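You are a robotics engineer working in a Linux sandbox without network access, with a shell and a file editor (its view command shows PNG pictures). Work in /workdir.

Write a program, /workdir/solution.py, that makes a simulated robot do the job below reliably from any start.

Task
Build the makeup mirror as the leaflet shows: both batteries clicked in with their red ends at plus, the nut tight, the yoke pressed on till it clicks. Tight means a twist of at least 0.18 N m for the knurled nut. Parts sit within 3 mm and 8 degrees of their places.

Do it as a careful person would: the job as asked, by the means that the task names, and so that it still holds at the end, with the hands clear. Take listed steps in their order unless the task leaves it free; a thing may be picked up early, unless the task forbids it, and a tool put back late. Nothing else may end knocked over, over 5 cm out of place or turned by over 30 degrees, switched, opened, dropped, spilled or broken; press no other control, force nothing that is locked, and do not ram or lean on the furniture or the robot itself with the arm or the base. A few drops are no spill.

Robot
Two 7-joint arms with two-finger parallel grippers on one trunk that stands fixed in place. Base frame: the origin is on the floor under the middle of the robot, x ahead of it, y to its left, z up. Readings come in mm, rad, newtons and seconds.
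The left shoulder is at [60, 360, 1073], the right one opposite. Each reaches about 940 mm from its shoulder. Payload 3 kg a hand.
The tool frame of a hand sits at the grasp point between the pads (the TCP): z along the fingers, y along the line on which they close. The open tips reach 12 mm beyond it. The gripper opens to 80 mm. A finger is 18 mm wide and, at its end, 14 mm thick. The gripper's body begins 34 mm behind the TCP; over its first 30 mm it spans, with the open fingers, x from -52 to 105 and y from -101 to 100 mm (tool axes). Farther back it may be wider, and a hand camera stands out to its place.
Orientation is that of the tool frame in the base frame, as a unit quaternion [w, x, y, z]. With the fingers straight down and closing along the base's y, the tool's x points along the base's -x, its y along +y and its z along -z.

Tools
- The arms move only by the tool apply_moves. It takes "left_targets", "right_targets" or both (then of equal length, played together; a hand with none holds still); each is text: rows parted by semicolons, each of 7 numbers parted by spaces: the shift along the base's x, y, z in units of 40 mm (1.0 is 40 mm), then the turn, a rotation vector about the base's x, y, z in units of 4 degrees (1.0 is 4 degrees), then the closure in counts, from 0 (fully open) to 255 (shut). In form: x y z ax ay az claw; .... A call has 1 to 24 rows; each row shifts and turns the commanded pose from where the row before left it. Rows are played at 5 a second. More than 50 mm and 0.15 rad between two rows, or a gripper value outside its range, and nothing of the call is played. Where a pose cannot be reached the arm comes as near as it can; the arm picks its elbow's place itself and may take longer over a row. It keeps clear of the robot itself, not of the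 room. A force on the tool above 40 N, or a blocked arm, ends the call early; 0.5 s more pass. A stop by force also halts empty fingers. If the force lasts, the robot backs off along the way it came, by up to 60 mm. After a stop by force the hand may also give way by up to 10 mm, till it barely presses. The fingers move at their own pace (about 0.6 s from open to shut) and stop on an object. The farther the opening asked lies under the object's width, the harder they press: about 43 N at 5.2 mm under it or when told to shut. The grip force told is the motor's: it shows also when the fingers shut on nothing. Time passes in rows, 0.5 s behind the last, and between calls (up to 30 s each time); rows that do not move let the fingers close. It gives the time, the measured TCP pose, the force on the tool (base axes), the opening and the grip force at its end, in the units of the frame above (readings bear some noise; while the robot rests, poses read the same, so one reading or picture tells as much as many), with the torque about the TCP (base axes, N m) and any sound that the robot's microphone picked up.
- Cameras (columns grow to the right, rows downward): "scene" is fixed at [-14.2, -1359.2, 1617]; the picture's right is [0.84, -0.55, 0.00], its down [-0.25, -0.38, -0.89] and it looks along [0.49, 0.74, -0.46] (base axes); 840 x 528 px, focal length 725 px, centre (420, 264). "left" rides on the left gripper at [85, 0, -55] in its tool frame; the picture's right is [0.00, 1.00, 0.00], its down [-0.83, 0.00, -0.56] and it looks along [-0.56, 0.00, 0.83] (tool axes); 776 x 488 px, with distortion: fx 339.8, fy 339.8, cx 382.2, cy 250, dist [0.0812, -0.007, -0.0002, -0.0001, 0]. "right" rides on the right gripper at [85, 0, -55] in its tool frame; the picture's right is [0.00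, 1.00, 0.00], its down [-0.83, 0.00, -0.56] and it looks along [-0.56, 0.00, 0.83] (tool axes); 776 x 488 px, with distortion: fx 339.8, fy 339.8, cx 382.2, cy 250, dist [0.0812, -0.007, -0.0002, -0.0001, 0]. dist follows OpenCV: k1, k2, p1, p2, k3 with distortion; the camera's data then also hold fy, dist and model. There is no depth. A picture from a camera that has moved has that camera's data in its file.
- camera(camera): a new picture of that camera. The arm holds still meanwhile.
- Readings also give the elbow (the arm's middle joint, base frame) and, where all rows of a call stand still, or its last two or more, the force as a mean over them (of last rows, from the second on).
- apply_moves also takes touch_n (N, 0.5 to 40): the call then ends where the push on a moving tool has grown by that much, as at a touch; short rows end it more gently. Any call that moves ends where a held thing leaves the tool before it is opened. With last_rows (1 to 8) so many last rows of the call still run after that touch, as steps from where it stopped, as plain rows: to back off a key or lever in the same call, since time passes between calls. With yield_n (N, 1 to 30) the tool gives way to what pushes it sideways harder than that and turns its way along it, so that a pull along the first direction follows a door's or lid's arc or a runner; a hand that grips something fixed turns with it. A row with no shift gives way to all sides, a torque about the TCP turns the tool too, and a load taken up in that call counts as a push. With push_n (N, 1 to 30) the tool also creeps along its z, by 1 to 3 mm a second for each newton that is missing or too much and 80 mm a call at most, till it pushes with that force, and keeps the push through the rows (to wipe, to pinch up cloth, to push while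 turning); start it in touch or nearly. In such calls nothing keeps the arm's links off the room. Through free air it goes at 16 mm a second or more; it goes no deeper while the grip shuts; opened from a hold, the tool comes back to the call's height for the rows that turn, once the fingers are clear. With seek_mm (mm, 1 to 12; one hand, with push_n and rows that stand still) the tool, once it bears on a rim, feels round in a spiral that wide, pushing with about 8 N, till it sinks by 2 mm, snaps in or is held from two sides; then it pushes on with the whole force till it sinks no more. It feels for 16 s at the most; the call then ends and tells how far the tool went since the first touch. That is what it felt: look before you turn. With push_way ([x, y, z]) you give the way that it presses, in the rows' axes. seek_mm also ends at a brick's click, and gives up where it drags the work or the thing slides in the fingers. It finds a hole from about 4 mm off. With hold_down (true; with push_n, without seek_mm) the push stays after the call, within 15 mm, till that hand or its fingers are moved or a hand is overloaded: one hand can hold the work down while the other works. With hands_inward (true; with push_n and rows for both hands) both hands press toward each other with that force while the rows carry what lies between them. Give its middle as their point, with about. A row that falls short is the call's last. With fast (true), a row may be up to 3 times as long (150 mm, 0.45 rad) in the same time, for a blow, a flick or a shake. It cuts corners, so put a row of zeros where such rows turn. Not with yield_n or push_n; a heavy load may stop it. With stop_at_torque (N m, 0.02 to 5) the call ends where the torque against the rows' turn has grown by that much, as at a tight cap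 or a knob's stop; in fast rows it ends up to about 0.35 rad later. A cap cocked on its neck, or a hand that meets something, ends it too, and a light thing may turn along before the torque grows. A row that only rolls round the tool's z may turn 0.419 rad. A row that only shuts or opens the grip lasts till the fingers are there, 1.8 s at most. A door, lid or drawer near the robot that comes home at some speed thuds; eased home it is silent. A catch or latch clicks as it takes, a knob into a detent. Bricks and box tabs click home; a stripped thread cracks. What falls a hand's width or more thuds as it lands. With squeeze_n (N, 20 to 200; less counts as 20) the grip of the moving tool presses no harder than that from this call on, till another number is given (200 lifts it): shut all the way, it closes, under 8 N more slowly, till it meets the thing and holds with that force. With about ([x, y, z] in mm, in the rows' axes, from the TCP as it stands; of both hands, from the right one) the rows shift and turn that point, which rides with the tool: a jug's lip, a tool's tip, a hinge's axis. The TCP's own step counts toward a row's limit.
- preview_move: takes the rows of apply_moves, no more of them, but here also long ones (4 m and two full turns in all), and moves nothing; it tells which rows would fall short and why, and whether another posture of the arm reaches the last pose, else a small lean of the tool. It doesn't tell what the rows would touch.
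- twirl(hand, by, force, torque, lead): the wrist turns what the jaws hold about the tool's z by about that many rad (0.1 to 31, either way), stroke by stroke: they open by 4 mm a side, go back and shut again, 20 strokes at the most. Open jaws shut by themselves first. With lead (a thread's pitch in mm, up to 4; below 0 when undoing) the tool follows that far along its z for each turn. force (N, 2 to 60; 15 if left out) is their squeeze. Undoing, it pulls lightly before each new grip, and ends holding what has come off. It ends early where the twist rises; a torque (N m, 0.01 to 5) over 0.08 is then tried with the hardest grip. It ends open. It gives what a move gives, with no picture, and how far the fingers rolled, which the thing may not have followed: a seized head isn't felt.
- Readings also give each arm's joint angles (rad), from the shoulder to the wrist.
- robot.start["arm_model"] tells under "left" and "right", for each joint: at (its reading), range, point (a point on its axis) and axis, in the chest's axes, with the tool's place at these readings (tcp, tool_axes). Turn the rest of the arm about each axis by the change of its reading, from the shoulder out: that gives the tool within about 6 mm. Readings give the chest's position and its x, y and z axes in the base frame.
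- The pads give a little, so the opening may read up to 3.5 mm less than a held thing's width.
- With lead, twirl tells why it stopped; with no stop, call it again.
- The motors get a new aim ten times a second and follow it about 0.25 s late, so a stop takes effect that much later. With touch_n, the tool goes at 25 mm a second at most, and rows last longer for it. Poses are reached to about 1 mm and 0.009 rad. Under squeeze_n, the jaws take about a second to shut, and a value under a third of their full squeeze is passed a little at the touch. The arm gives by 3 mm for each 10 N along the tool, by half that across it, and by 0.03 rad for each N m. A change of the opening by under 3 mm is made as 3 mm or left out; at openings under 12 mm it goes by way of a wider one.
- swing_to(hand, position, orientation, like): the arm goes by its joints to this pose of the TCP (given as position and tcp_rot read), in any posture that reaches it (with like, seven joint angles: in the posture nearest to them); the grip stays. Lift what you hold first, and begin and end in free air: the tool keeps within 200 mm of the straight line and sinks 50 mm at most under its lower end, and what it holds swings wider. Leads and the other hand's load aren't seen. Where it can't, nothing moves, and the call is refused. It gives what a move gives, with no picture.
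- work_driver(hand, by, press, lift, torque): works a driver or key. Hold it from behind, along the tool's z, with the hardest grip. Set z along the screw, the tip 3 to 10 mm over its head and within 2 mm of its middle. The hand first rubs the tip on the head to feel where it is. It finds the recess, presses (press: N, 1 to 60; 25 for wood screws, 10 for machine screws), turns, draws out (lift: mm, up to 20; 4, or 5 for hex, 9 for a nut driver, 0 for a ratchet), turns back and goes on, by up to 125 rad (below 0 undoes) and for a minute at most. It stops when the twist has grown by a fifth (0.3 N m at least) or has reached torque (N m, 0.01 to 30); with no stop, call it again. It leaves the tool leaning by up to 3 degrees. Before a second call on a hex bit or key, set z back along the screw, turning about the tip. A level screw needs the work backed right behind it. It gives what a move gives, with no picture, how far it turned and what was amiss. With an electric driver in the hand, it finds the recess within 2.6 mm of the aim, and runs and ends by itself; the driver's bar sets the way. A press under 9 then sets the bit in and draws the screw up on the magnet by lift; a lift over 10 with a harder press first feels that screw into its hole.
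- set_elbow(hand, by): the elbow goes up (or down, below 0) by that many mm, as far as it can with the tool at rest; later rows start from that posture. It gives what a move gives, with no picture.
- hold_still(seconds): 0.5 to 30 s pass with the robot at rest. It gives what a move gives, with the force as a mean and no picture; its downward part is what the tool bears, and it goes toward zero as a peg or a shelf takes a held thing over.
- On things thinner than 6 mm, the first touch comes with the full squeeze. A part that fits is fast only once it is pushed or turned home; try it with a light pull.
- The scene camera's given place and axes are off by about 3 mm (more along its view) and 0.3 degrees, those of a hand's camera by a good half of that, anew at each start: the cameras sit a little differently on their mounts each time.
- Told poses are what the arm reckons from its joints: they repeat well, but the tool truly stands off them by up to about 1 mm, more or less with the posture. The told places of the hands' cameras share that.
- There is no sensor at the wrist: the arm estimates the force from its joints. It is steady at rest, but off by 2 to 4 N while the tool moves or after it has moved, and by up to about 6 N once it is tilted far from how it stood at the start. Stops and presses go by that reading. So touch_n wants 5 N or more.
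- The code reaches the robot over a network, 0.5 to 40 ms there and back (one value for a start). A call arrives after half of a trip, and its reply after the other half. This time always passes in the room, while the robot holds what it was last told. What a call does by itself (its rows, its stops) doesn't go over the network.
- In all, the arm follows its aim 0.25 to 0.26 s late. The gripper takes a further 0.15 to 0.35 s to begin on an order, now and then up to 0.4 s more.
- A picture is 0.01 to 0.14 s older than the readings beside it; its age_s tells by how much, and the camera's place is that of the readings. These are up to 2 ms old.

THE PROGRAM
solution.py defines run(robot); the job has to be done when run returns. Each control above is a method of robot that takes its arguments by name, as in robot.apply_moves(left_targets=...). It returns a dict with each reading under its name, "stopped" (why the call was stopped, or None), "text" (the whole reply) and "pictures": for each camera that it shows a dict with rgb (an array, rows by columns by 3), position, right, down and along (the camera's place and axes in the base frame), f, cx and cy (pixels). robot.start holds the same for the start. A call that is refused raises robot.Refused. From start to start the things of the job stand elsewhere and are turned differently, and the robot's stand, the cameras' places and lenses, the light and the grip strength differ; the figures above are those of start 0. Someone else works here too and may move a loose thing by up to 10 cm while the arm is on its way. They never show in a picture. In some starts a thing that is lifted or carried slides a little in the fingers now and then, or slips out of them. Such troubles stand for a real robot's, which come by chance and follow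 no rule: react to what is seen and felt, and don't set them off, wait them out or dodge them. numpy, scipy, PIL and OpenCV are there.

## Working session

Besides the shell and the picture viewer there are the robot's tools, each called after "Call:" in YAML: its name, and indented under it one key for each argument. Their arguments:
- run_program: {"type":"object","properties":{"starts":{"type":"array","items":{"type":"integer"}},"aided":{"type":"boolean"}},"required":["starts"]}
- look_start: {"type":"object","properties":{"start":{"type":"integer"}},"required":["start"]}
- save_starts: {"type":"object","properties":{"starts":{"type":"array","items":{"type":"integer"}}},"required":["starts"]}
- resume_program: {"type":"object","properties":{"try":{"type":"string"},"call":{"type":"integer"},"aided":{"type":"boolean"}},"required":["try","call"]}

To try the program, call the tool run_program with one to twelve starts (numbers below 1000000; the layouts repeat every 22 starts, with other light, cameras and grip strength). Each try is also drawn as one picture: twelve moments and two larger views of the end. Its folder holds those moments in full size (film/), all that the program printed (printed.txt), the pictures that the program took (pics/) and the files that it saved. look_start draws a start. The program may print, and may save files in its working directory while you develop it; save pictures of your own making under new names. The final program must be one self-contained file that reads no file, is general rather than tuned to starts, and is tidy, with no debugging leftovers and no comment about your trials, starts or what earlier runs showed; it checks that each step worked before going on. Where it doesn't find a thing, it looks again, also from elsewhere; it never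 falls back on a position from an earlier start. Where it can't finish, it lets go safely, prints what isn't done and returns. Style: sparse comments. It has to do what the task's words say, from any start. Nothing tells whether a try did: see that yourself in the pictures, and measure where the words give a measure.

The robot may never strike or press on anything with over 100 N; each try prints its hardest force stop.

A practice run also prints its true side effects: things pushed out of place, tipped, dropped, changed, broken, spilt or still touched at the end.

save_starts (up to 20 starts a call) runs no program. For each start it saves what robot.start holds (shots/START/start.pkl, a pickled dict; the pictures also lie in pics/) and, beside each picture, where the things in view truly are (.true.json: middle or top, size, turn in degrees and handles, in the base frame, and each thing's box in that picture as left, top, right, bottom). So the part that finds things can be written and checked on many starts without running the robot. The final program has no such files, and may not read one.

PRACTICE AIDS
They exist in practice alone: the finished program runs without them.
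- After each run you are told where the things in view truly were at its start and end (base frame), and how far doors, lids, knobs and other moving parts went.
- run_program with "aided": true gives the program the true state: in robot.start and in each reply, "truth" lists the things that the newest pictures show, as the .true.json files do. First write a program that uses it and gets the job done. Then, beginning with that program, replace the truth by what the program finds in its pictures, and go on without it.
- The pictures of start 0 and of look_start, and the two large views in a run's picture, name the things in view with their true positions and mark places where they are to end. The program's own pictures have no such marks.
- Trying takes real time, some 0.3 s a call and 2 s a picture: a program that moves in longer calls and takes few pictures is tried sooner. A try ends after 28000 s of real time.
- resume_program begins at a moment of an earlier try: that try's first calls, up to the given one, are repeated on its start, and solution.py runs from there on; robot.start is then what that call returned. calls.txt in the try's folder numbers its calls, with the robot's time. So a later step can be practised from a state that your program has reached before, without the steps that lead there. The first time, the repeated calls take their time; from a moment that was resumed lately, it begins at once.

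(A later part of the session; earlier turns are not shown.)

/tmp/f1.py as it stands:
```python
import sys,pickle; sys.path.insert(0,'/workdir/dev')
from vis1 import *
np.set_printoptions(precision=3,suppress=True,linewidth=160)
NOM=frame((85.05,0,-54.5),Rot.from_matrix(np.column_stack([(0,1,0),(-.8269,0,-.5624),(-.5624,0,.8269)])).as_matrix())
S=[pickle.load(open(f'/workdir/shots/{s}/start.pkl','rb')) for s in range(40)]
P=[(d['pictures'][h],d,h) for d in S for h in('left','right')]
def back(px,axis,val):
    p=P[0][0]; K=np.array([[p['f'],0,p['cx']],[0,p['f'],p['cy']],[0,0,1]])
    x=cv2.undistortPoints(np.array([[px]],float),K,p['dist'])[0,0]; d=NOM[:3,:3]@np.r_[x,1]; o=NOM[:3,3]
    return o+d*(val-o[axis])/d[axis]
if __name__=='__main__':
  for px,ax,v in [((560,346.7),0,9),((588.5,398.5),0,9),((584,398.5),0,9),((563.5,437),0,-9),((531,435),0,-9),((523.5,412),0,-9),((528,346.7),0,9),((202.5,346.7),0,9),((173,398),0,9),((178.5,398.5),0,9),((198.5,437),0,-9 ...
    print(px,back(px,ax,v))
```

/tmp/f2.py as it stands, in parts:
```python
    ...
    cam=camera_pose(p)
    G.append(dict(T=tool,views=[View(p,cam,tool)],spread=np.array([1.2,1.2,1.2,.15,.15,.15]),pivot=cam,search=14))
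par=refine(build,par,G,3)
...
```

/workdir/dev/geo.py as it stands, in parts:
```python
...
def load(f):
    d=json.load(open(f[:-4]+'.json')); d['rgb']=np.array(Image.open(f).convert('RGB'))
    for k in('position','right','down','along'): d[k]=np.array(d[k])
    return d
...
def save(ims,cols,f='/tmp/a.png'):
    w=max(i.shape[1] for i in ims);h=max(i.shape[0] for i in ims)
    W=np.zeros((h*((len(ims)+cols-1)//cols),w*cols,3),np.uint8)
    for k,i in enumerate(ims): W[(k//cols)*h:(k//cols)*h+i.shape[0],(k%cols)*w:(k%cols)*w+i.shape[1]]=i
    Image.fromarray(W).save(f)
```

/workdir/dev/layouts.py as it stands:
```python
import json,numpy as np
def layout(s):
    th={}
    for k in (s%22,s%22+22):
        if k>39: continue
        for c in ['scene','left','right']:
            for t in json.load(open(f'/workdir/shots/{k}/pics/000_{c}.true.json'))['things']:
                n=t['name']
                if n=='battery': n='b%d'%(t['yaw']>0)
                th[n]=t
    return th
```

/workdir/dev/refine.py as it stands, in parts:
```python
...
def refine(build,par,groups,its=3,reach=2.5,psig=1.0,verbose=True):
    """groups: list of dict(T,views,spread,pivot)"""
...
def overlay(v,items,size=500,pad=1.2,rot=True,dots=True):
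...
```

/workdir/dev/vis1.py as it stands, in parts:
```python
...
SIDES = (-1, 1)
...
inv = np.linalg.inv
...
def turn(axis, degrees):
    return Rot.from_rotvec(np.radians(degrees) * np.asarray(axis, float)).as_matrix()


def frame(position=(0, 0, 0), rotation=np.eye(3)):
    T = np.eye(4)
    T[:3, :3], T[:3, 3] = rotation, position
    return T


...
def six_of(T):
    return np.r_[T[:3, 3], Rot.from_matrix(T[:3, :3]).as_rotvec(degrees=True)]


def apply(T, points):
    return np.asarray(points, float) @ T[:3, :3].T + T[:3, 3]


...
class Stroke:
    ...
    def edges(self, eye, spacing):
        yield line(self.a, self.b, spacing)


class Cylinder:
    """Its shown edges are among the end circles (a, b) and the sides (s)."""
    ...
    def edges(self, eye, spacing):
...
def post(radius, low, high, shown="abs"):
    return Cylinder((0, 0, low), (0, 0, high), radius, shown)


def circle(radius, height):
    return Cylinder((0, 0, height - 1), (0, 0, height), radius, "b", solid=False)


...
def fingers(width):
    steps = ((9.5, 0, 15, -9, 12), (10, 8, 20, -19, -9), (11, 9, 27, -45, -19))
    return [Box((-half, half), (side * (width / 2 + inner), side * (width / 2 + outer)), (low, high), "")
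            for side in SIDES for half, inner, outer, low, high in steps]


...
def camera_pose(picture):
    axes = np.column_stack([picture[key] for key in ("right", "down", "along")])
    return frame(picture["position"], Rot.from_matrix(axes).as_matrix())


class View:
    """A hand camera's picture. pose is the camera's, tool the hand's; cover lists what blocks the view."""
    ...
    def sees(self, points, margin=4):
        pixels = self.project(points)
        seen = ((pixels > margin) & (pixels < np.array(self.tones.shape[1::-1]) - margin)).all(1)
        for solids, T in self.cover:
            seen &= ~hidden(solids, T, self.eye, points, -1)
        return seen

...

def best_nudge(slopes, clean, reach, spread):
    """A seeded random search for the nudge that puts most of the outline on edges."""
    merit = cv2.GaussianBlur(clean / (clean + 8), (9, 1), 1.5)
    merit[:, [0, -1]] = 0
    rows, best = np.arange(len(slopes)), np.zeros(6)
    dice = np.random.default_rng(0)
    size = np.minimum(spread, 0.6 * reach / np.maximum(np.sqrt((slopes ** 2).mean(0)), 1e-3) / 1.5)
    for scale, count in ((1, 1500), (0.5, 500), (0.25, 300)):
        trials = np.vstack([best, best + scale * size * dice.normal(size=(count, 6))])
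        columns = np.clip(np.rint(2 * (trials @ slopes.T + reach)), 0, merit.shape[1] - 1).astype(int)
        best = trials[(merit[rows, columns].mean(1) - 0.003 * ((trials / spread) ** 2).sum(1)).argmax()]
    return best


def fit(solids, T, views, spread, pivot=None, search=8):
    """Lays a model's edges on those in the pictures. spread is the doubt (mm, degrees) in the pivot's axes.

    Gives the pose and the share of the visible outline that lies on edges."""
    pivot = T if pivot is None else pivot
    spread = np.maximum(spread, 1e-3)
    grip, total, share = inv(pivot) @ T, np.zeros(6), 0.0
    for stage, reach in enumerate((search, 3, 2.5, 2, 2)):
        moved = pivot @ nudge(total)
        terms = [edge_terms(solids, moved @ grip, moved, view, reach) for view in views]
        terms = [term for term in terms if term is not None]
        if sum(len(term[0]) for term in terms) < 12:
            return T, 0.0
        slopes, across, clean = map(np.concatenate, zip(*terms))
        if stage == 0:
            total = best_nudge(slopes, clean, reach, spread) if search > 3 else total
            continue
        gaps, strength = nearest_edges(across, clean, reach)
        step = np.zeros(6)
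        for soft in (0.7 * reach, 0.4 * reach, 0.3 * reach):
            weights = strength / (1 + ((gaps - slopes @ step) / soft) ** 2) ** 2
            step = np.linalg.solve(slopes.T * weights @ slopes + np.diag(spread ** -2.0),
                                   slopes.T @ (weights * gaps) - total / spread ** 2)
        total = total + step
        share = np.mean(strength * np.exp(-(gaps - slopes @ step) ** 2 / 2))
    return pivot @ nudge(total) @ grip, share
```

View /tmp/a.png

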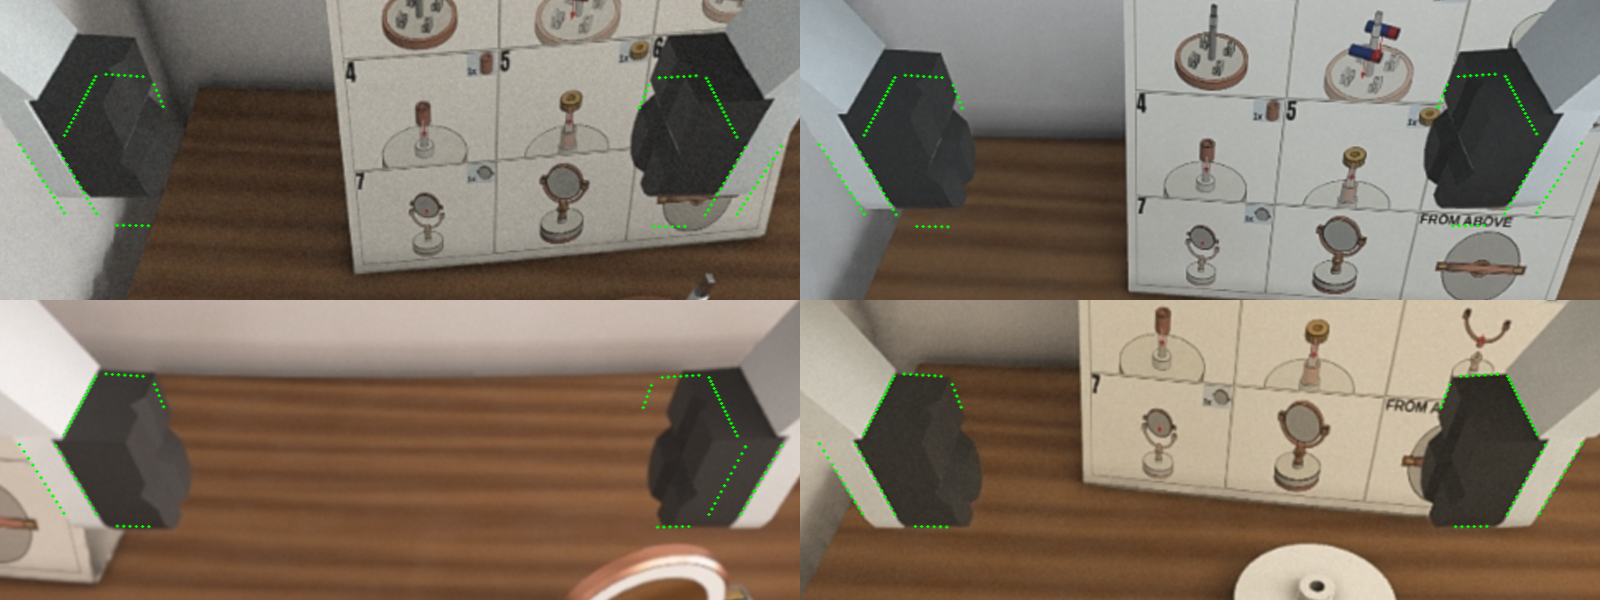

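```bash
cd /workdir; python3 - <<'E'
import re
s=open('dev/vis1.py').read()
a=s.index('def best_nudge'); b=s.index('def fit(')
s=s[:a]+'''def best_nudge(slopes, clean, reach, spread):
    """A seeded random search for the nudge that puts most of the outline on edges."""
    rows, dice = np.arange(len(slopes)), np.random.default_rng(0)
    size = np.minimum(spread, 0.4 * reach / np.maximum(np.sqrt((slopes ** 2).mean(0)), 1e-3))
    leaders = np.zeros((1, 6))
    for scale in (1, 0.4, 0.2, 0.1):
        merit = clean / (clean + 8)
        merit = cv2.GaussianBlur(merit, (0, 0), 1 + 0.2 * reach * scale, sigmaY=0.1)
        merit[:, [0, -1]] = 0
        trials = np.resize(leaders, (1200, 6))
        trials[len(leaders):] += scale * size * dice.normal(size=(1200 - len(leaders), 6))
        columns = np.clip(np.rint(2 * (trials @ slopes.T + reach)), 0, merit.shape[1] - 1).astype(int)
        scores = merit[rows, columns].mean(1) - 0.002 * ((trials / spread) ** 2).sum(1)
        leaders = trials[np.argsort(-scores)[:12]]
    return leaders[0]


'''+s[b:]
open('dev/vis1.py','w').write(s)
E
sed -i 's/spread=np.array(\[1.2,1.2,1.2,.15,.15,.15\]),pivot=cam,search=14/spread=np.array([1.5,1.5,2.5,.15,.15,.15]),pivot=cam,search=30/' /tmp/f2.py; time python3 /tmp/f2.py
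```

```text
0 share 0.886 min 0.78 res 0.300 a=49.32, a2=49.35, zt=10.34, b=47.95, b2=48.34, zb=-4.44, zb2=-4.23, c=40.22, c2=40.15, d=54.26
1 share 0.922 min 0.81 res 0.196 a=49.32, a2=49.36, zt=10.40, b=47.93, b2=48.31, zb=-4.41, zb2=-4.21, c=40.21, c2=40.14, d=54.27
2 share 0.922 min 0.80 res 0.194 a=49.32, a2=49.36, zt=10.40, b=47.93, b2=48.31, zb=-4.41, zb2=-4.21, c=40.21, c2=40.14, d=54.27
  sigma a 0.13 a2 0.13 zt 0.16 b 0.18 b2 0.18 zb 0.15 zb2 0.15 c 0.09 c2 0.09 d 0.14
[-0.13  0.18 -0.3  -0.01 -0.    0.01] [1.27 1.   2.11 0.02 0.05 0.09]
[0.8  0.82 0.82 0.83 0.84 0.85 0.87 0.88 0.88 0.88]
[0.8  0.63 0.61 0.05 0.05 0.07]
[np.float64(0.49), np.float64(0.53), np.float64(0.3), np.float64(0.22), np.float64(0.42), np.float64(0.53)]
[1.12 0.86 2.01 0.05 0.06 0.08]
real	0m5.941s
user	0m9.736s
sys	0m0.539s
```

```bash
cd /workdir; cat >> dev/vis1.py <<'E'


PADS = [Stroke((x0, side * y0, z0), (x1, side * y1, z1)) for side in SIDES for x0, y0, z0, x1, y1, z1 in (
    (9, 49.3, 9, 9, 49.35, -5), (9, 41, 10.4, 9, 48, 10.4), (9, 47.9, -5, -9, 48.3, -4.6),
    (-9, 48, -4.4, -9, 40.5, -4.2), (-9, 40.2, -4, -9, 40.15, 1.5), (9, 54.25, 9, 9, 54.25, -5))]
E
cat > dev/views.py <<'E'
import sys,pickle,functools; sys.path.insert(0,'/workdir/dev')
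from refine import *
from geo import load,save
from layouts import layout
@functools.lru_cache(None)
def mounts(s,h):
    d=pickle.load(open(f'/workdir/shots/{s}/start.pkl','rb')); p=d['pictures'][h]
    q=d[h+'_tcp_rot']; tool=frame(d[h+'_position'],Rot.from_quat([*q[1:],q[0]]).as_matrix()); cam=camera_pose(p)
    T,share=fit(PADS,tool,[View(p,cam,tool)],np.array([1.5,1.5,2.5,.15,.15,.15]),cam,30)
    return inv(tool)@cam, inv(T)@cam
def view(f,s=11,w=80,cal=True):
    p=load(f); h='left' if 'left' in f.split('/')[-1] else 'right'; told,true=mounts(s,h)
    tool=camera_pose(p)@inv(told)
    return View(p,tool@(true if cal else told),tool,[(fingers(w),tool)])
R='/workdir/runs/%03d_start11/pics/%s.png'
E
python3 - <<'E'
import sys; sys.path.insert(0,'/workdir/dev')
from views import *
import vis0
L=layout(11)
ims=[]
for n in ['039_right','041_right','043_right','046_right']:
    v=view(R%(3,n)); print(v.tool[:3,3],v.eye)
    ims.append(overlay(v,[([post(65,0,16),post(5,16,109)],frame((691,-214,740)))],700,1.05,dots=False))
save(ims,2)
E
```

```text
[ 652.41 -213.18  917.51] [ 567.75 -214.29  969.4 ]
[ 670.42 -248.67  915.98] [ 629.37 -322.56  968.09]
[ 720.02 -192.51  915.69] [ 685.58 -215.77 1005.87]
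[ 639.9  -248.5   895.94] [ 558.96 -302.63  915.38]
```

View /tmp/a.png

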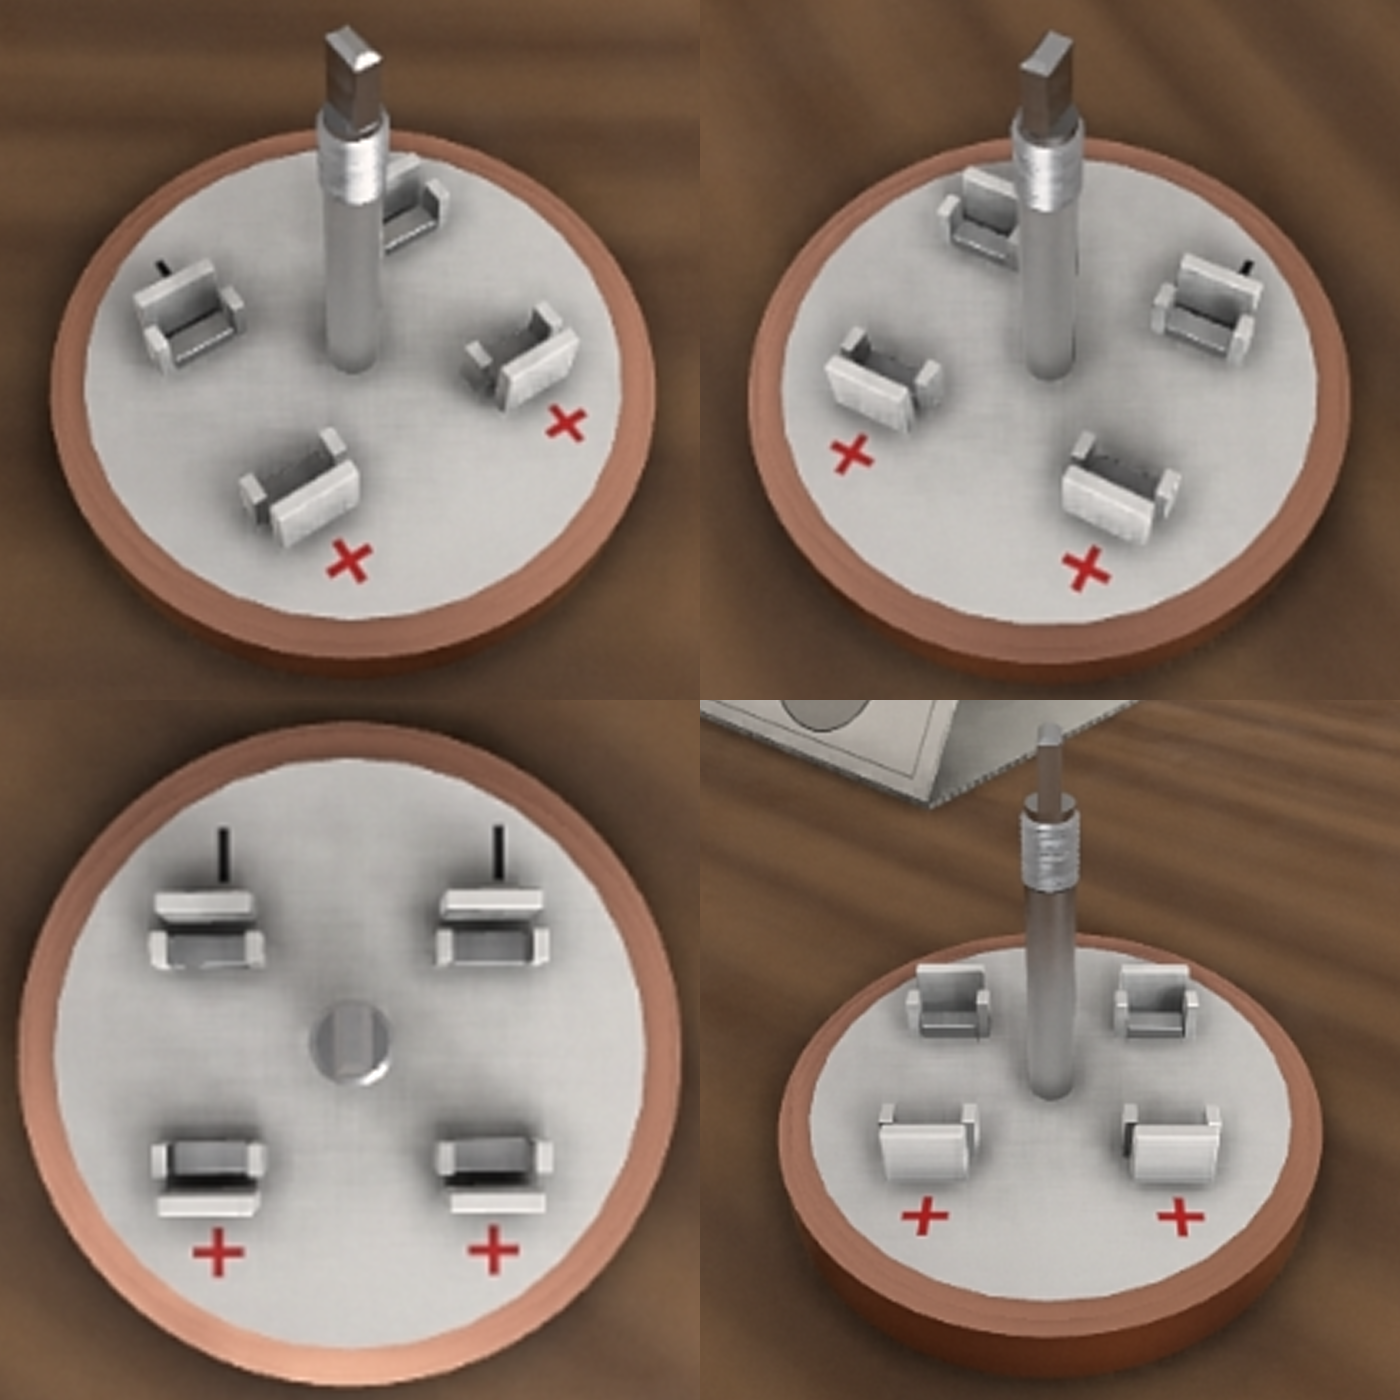

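```bash
cd /workdir; cat > /tmp/f3.py <<'E'
import sys; sys.path.insert(0,'/workdir/dev')
from views import *
def build(R=65,zr=15.5,r=58,zd=16,sl=27,w0=26,w1=29.5,wy=9,wz=31.6,c0=17,c1=23,ci=7.3,co=10.3,cz=28,px=39,pa=4.8,pw=0.9,m0=34,m1=44.5,rr=5.4,rt=6,t0=76,t1=92,bx=4.5,by=2.5,b0=94,b1=109):
    S=[post(R,0,zr,'b'),circle(r,zd),post(rr,16,t0,'s'),post(rt,t0,t1,'s'),post(5,t1,b0,''),Box((-bx,bx),(-by,by),(b0,b1))]
    for s in SIDES:
        y=sl*s
        for e in SIDES:
            S+=[Box((w0*e,w1*e),(y-wy,y+wy),(16,wz),'y')]+[Box((c0*e,c1*e),(y+ci*k,y+co*k),(16,cz),'x') for k in SIDES]
            S+=[Stroke((px-pa,y+pw*e,zd),(px+pa,y+pw*e,zd)),Stroke((px+pw*e,y-pa,zd),(px+pw*e,y+pa,zd)),Stroke((-m0,y+pw*e,zd),(-m1,y+pw*e,zd))]
    return S
import inspect
def defaults(f): return {k:float(v.default) for k,v in inspect.signature(f).parameters.items()}
if __name__=='__main__':
  T0=frame((691,-214,740),turn(Z,-147))
  VR=[view(R%(3,n)) for n in ['039_right','041_right','043_right','046_right']]
  VL=[view(R%(3,'%03d_left'%n)) for n in [2,4,6,9,11,13,15,18,20,22,26,28,31]]
  VL=[v for v in VL if v.sees(apply(T0,[(0,0,16),(60,0,16),(-60,0,16),(0,60,16),(0,-60,16)])).all()]; print(len(VL))
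  sp=np.array([2,2,1,.3,.3,2.])
  G=[dict(T=T0,views=VR,spread=sp)]+[dict(T=T0,views=[v],spread=sp) for v in VL]
  par=refine(build,defaults(build),G,3)
  for cal in(False,True):
    for n in ['039_right','041_right','043_right','046_right']:
        v=view(R%(3,n),cal=cal); T,s=fit(build(**par),T0,[v],np.array([3,3,3,.3,.3,2.]),search=10); print(cal,n,T[:3,3],six_of(inv(T0)@T)[3:],'%.2f'%s)
  for g in G: print(g['fit'][:3,3],six_of(inv(T0)@g['fit'])[3:],g['share'])
  save([overlay(v,[(build(**par),G[0]['fit'])],600,1.05) for v in VR],2)
E
python3 /tmp/f3.py
```

```text
0
0 share 0.705 min 0.70 res 0.512 R=64.69, zr=15.85, r=57.59, zd=16.02, sl=26.90, w0=26.01, w1=29.47, wy=9.00, wz=31.02, c0=17.00, c1=23.00, ci=7.48, co=10.39, cz=27.49, px=38.79, pa=4.80, pw=0.83, m0=34.00, m1=44.50, rr=5.41, rt=5.91, t0=76.00, t1=92.00, bx=4.35, by=2.37, b0=93.78, b1=108.10
1 share 0.788 min 0.79 res 0.421 R=64.58, zr=15.80, r=57.46, zd=15.98, sl=26.86, w0=26.05, w1=29.47, wy=9.00, wz=30.63, c0=17.00, c1=23.00, ci=7.54, co=10.42, cz=27.19, px=38.60, pa=4.80, pw=0.80, m0=34.00, m1=44.50, rr=5.41, rt=5.91, t0=76.00, t1=92.00, bx=4.32, by=2.33, b0=93.66, b1=107.56
2 share 0.805 min 0.81 res 0.394 R=64.55, zr=15.70, r=57.43, zd=15.89, sl=26.84, w0=26.06, w1=29.49, wy=9.00, wz=30.40, c0=17.00, c1=23.00, ci=7.55, co=10.44, cz=27.04, px=38.48, pa=4.80, pw=0.81, m0=34.00, m1=44.50, rr=5.41, rt=5.91, t0=76.00, t1=92.00, bx=4.33, by=2.32, b0=93.78, b1=107.27
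  sigma R 0.04 zr 0.21 r 0.04 zd 0.21 sl 0.06 w0 0.08 w1 0.09 wy 1.00 wz 0.22 c0 1.00 c1 1.00 ci 0.09 co 0.09 cz 0.36 px 0.12 pa 1.00 pw 0.09 m0 1.00 m1 1.00 rr 0.08 rt 0.10 t0 1.00 t1 1.00 bx 0.17 by 0.08 b0 0.48 b1 0.30
False 039_right [ 689.82 -213.75  744.05] [0.09 0.18 0.16] 0.85
False 041_right [ 689.09 -215.24  743.7 ] [-0.01  0.23  0.37] 0.83
False 043_right [ 690.71 -213.08  743.86] [0.02 0.15 0.09] 0.88
False 046_right [ 688.29 -214.74  743.32] [0.04 0.04 0.2 ] 0.83
True 039_right [ 690.76 -214.57  740.95] [0.09 0.12 0.16] 0.85
True 041_right [ 690.27 -214.83  740.6 ] [0.03 0.2  0.38] 0.83
True 043_right [ 690.35 -214.28  740.74] [0.04 0.12 0.11] 0.88
True 046_right [ 690.38 -214.37  740.77] [ 0.07 -0.01  0.19] 0.83
[ 690.43 -214.46  740.65] [0.08 0.02 0.18] 0.805162587033505
```

View /tmp/a.png

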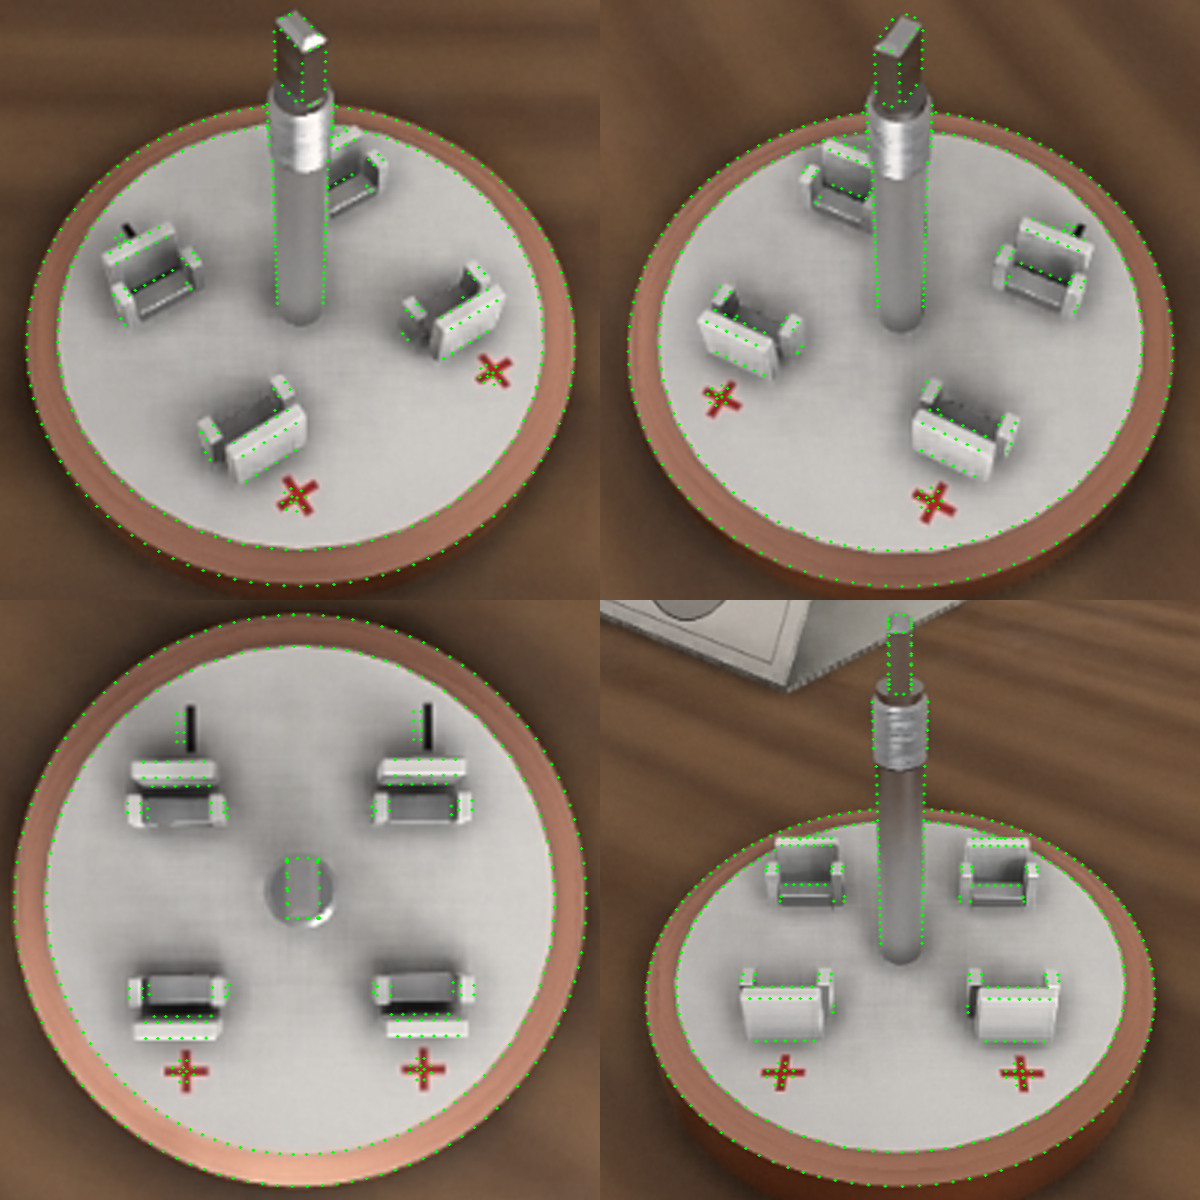

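```bash
cd /workdir; python3 - <<'E'
import sys; sys.path.insert(0,'/workdir/dev')
from views import *
L=layout(11)
def at(n,dz=0):
    t=L[n]; return frame((*t['centre'][:2],t['foot_top_z'][0]+dz),turn(Z,t['yaw']))
ims=[]
for f,n,m in [((3,'049_right'),'battery cover',[post(65,0,39)]),((3,'033_left'),'column',[post(11,0,25)]),((3,'035_left'),'knurled nut',[post(16,0,12)]),
 ((3,'053_right'),'yoke',[Box((-77,77),(-10,10),(0,91))]),((3,'055_right'),'yoke',[Box((-77,77),(-10,10),(0,91))]),((3,'058_right'),'yoke',[Box((-77,77),(-10,10),(0,91))]),
 ((3,'061_right'),'mirror head',[Box((-77,77),(-10,10),(0,116))]),((3,'064_right'),'mirror head',[Box((-77,77),(-10,10),(0,116))]),((3,'066_right'),'mirror head',[Box((-77,77),(-10,10),(0,116))])]:
    ims.append(overlay(view(R%f),[(m,at(n))],520,1.05,dots=False))
save(ims,3)
E
```

```text
(no output)
```

View /tmp/a.png

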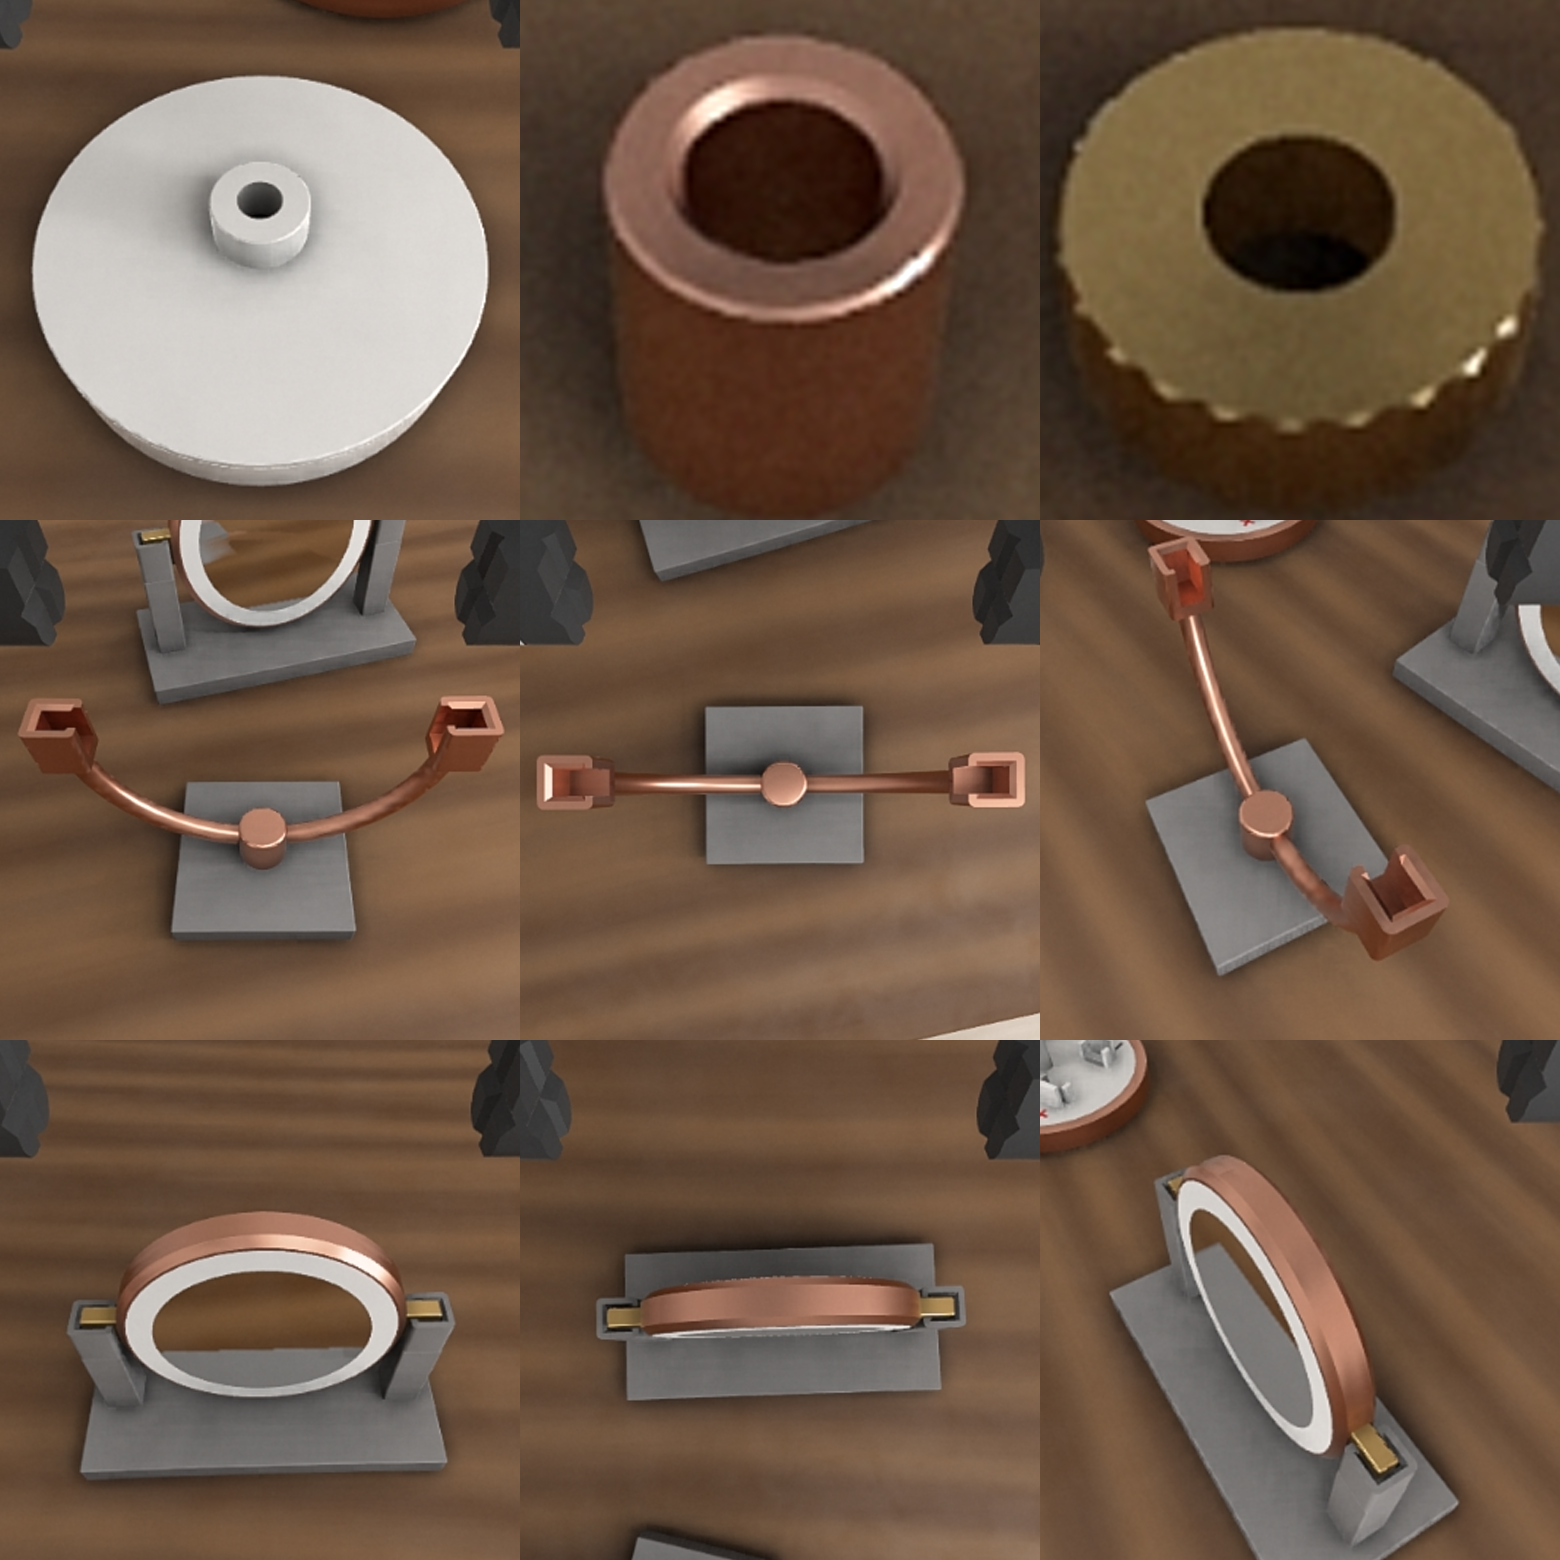

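```bash
cd /workdir; cat > /tmp/f4.py <<'E'
import sys; sys.path.insert(0,'/workdir/dev'); sys.path.insert(0,'/tmp')
from views import *
from f3 import defaults
L=layout(11)
def at(n,dz=0):
    t=L[n]; return frame((*t['centre'][:2],t['foot_top_z'][0]+dz),turn(Z,t['yaw']))
def cover(R=64.8,h=24,r=13.3,H=39,b=6.4): return [post(R,0,h,'ab'),post(r,h,H,'bs'),circle(b,H)]
def column(r=11,H=24.7,b=6.5,hb=24): return [post(r,0,H,'bs'),circle(b,hb)]
def nut(r=15.6,H=12,b=6.2): return [post(r,0,H,'b'),circle(b,H)]
def yoke(r=10.5,H=21,rt=4.2,ax=68,az=62,z0=15,x0=60,x1=76.5,py=8.3,p0=70,p1=90.7,ix=73.8,iy=5.5):
    arc=lambda d:(ax*math.sin(math.radians(d)),0,z0+az*(1-math.cos(math.radians(d))))
    S=[post(r,0,H,'bs')]
    for s in SIDES:
        S+=[Box((x0*s,x1*s),(-py,py),(p0,p1),'xz'),Stroke((x1*s,-py,p1),(x1*s,py,p1))]+[Cylinder(arc(s*a),arc(s*(a+10)),rt,'s') for a in range(5,80,10)]
    return S
def head(R=58,t=5,r=54,t2=8,ri=44,lx=72,ly=3.5,lz=8):
    return [Cylinder((0,-t,0),(0,t,0),R),Cylinder((0,-t2,0),(0,t2,0),r,'ab'),Cylinder((0,-t2,0),(0,t2,0),ri,'ab',False)]+[
      e for s in SIDES for e in (Stroke((60*s,ly,lz),(lx*s,ly,lz)),Stroke((60*s,-ly,lz),(lx*s,-ly,lz)),Stroke((lx*s,-ly,lz),(lx*s,ly,lz)))]
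if __name__=='__main__':
  sp=np.array([2,2,.7,.3,.3,2.]); ims=[]
  def go(b,T,fs,extra=[]):
    G=[dict(T=T,views=[view(R%f) for f in fs],spread=sp)]+extra
    par=refine(b,defaults(b),G,4,verbose=True); print(b.__name__,G[0]['fit'][:3,3],T[:3,3],six_of(inv(T)@G[0]['fit'])[3:])
    for v in G[0]['views'][-3:]: ims.append(overlay(v,[(b(**par),G[0]['fit'])],500,1.1))
  go(yoke,at('yoke'),[(3,'053_right'),(3,'055_right'),(3,'058_right')])
  go(head,at('mirror head',58),[(3,'061_right'),(3,'064_right'),(3,'066_right')])
  go(cover,at('battery cover'),[(3,'039_right'),(3,'041_right'),(3,'049_right')]); del ims[-3:-1]
  go(column,at('column'),[(3,'002_left'),(3,'004_left'),(3,'006_left'),(3,'033_left')]); del ims[-3:-1]
  go(nut,at('knurled nut'),[(3,'002_left'),(3,'004_left'),(3,'006_left'),(3,'035_left')]); del ims[-3:-1]
  save(ims,3)
E
python3 /tmp/f4.py | grep -v '^[012] '
```

```text
3 share 0.689 min 0.69 res 0.449 r=10.36, H=20.07, rt=4.06, ax=66.31, az=62.75, z0=13.82, x0=60.09, x1=76.04, py=8.44, p0=71.77, p1=90.81, ix=73.80, iy=5.50
  sigma r 0.08 H 0.47 rt 0.05 ax 0.33 az 0.90 z0 0.47 x0 0.14 x1 0.10 py 0.05 p0 0.47 p1 0.43 ix 1.00 iy 1.00
yoke [ 541.71 -436.03  751.91] [ 542. -436.  752.] [-0.06  0.13  0.45]
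3 share 0.833 min 0.83 res 0.339 R=57.78, t=4.98, r=53.73, t2=8.25, ri=43.60, lx=71.56, ly=3.77, lz=7.29
  sigma R 0.08 t 0.04 r 0.07 t2 0.04 ri 0.08 lx 0.18 ly 0.09 lz 0.22
head [ 703.28 -481.92  812.98] [ 704. -482.  813.] [-0.01 -0.03 -0.15]
3 share 0.849 min 0.85 res 0.414 R=64.84, h=24.28, r=13.72, H=38.81, b=6.21
  sigma R 0.04 h 0.25 r 0.07 H 0.25 b 0.11
cover [ 499.31 -158.9   739.08] [ 500. -159.  740.] [ 0.15 -0.24 -0.02]
3 share 0.814 min 0.81 res 0.273 r=10.83, H=24.42, b=6.50, hb=24.00
  sigma r 0.13 H 0.93 b 1.00 hb 1.00
column [673.57 205.8  739.95] [675. 206. 740.] [-0.03 -0.   -0.  ]
3 share 0.886 min 0.89 res 0.282 r=15.54, H=11.86, b=6.22
  sigma r 0.16 H 0.94 b 0.11
nut [575.34 224.05 739.85] [576. 224. 740.] [-0.    0.02  0.  ]
```

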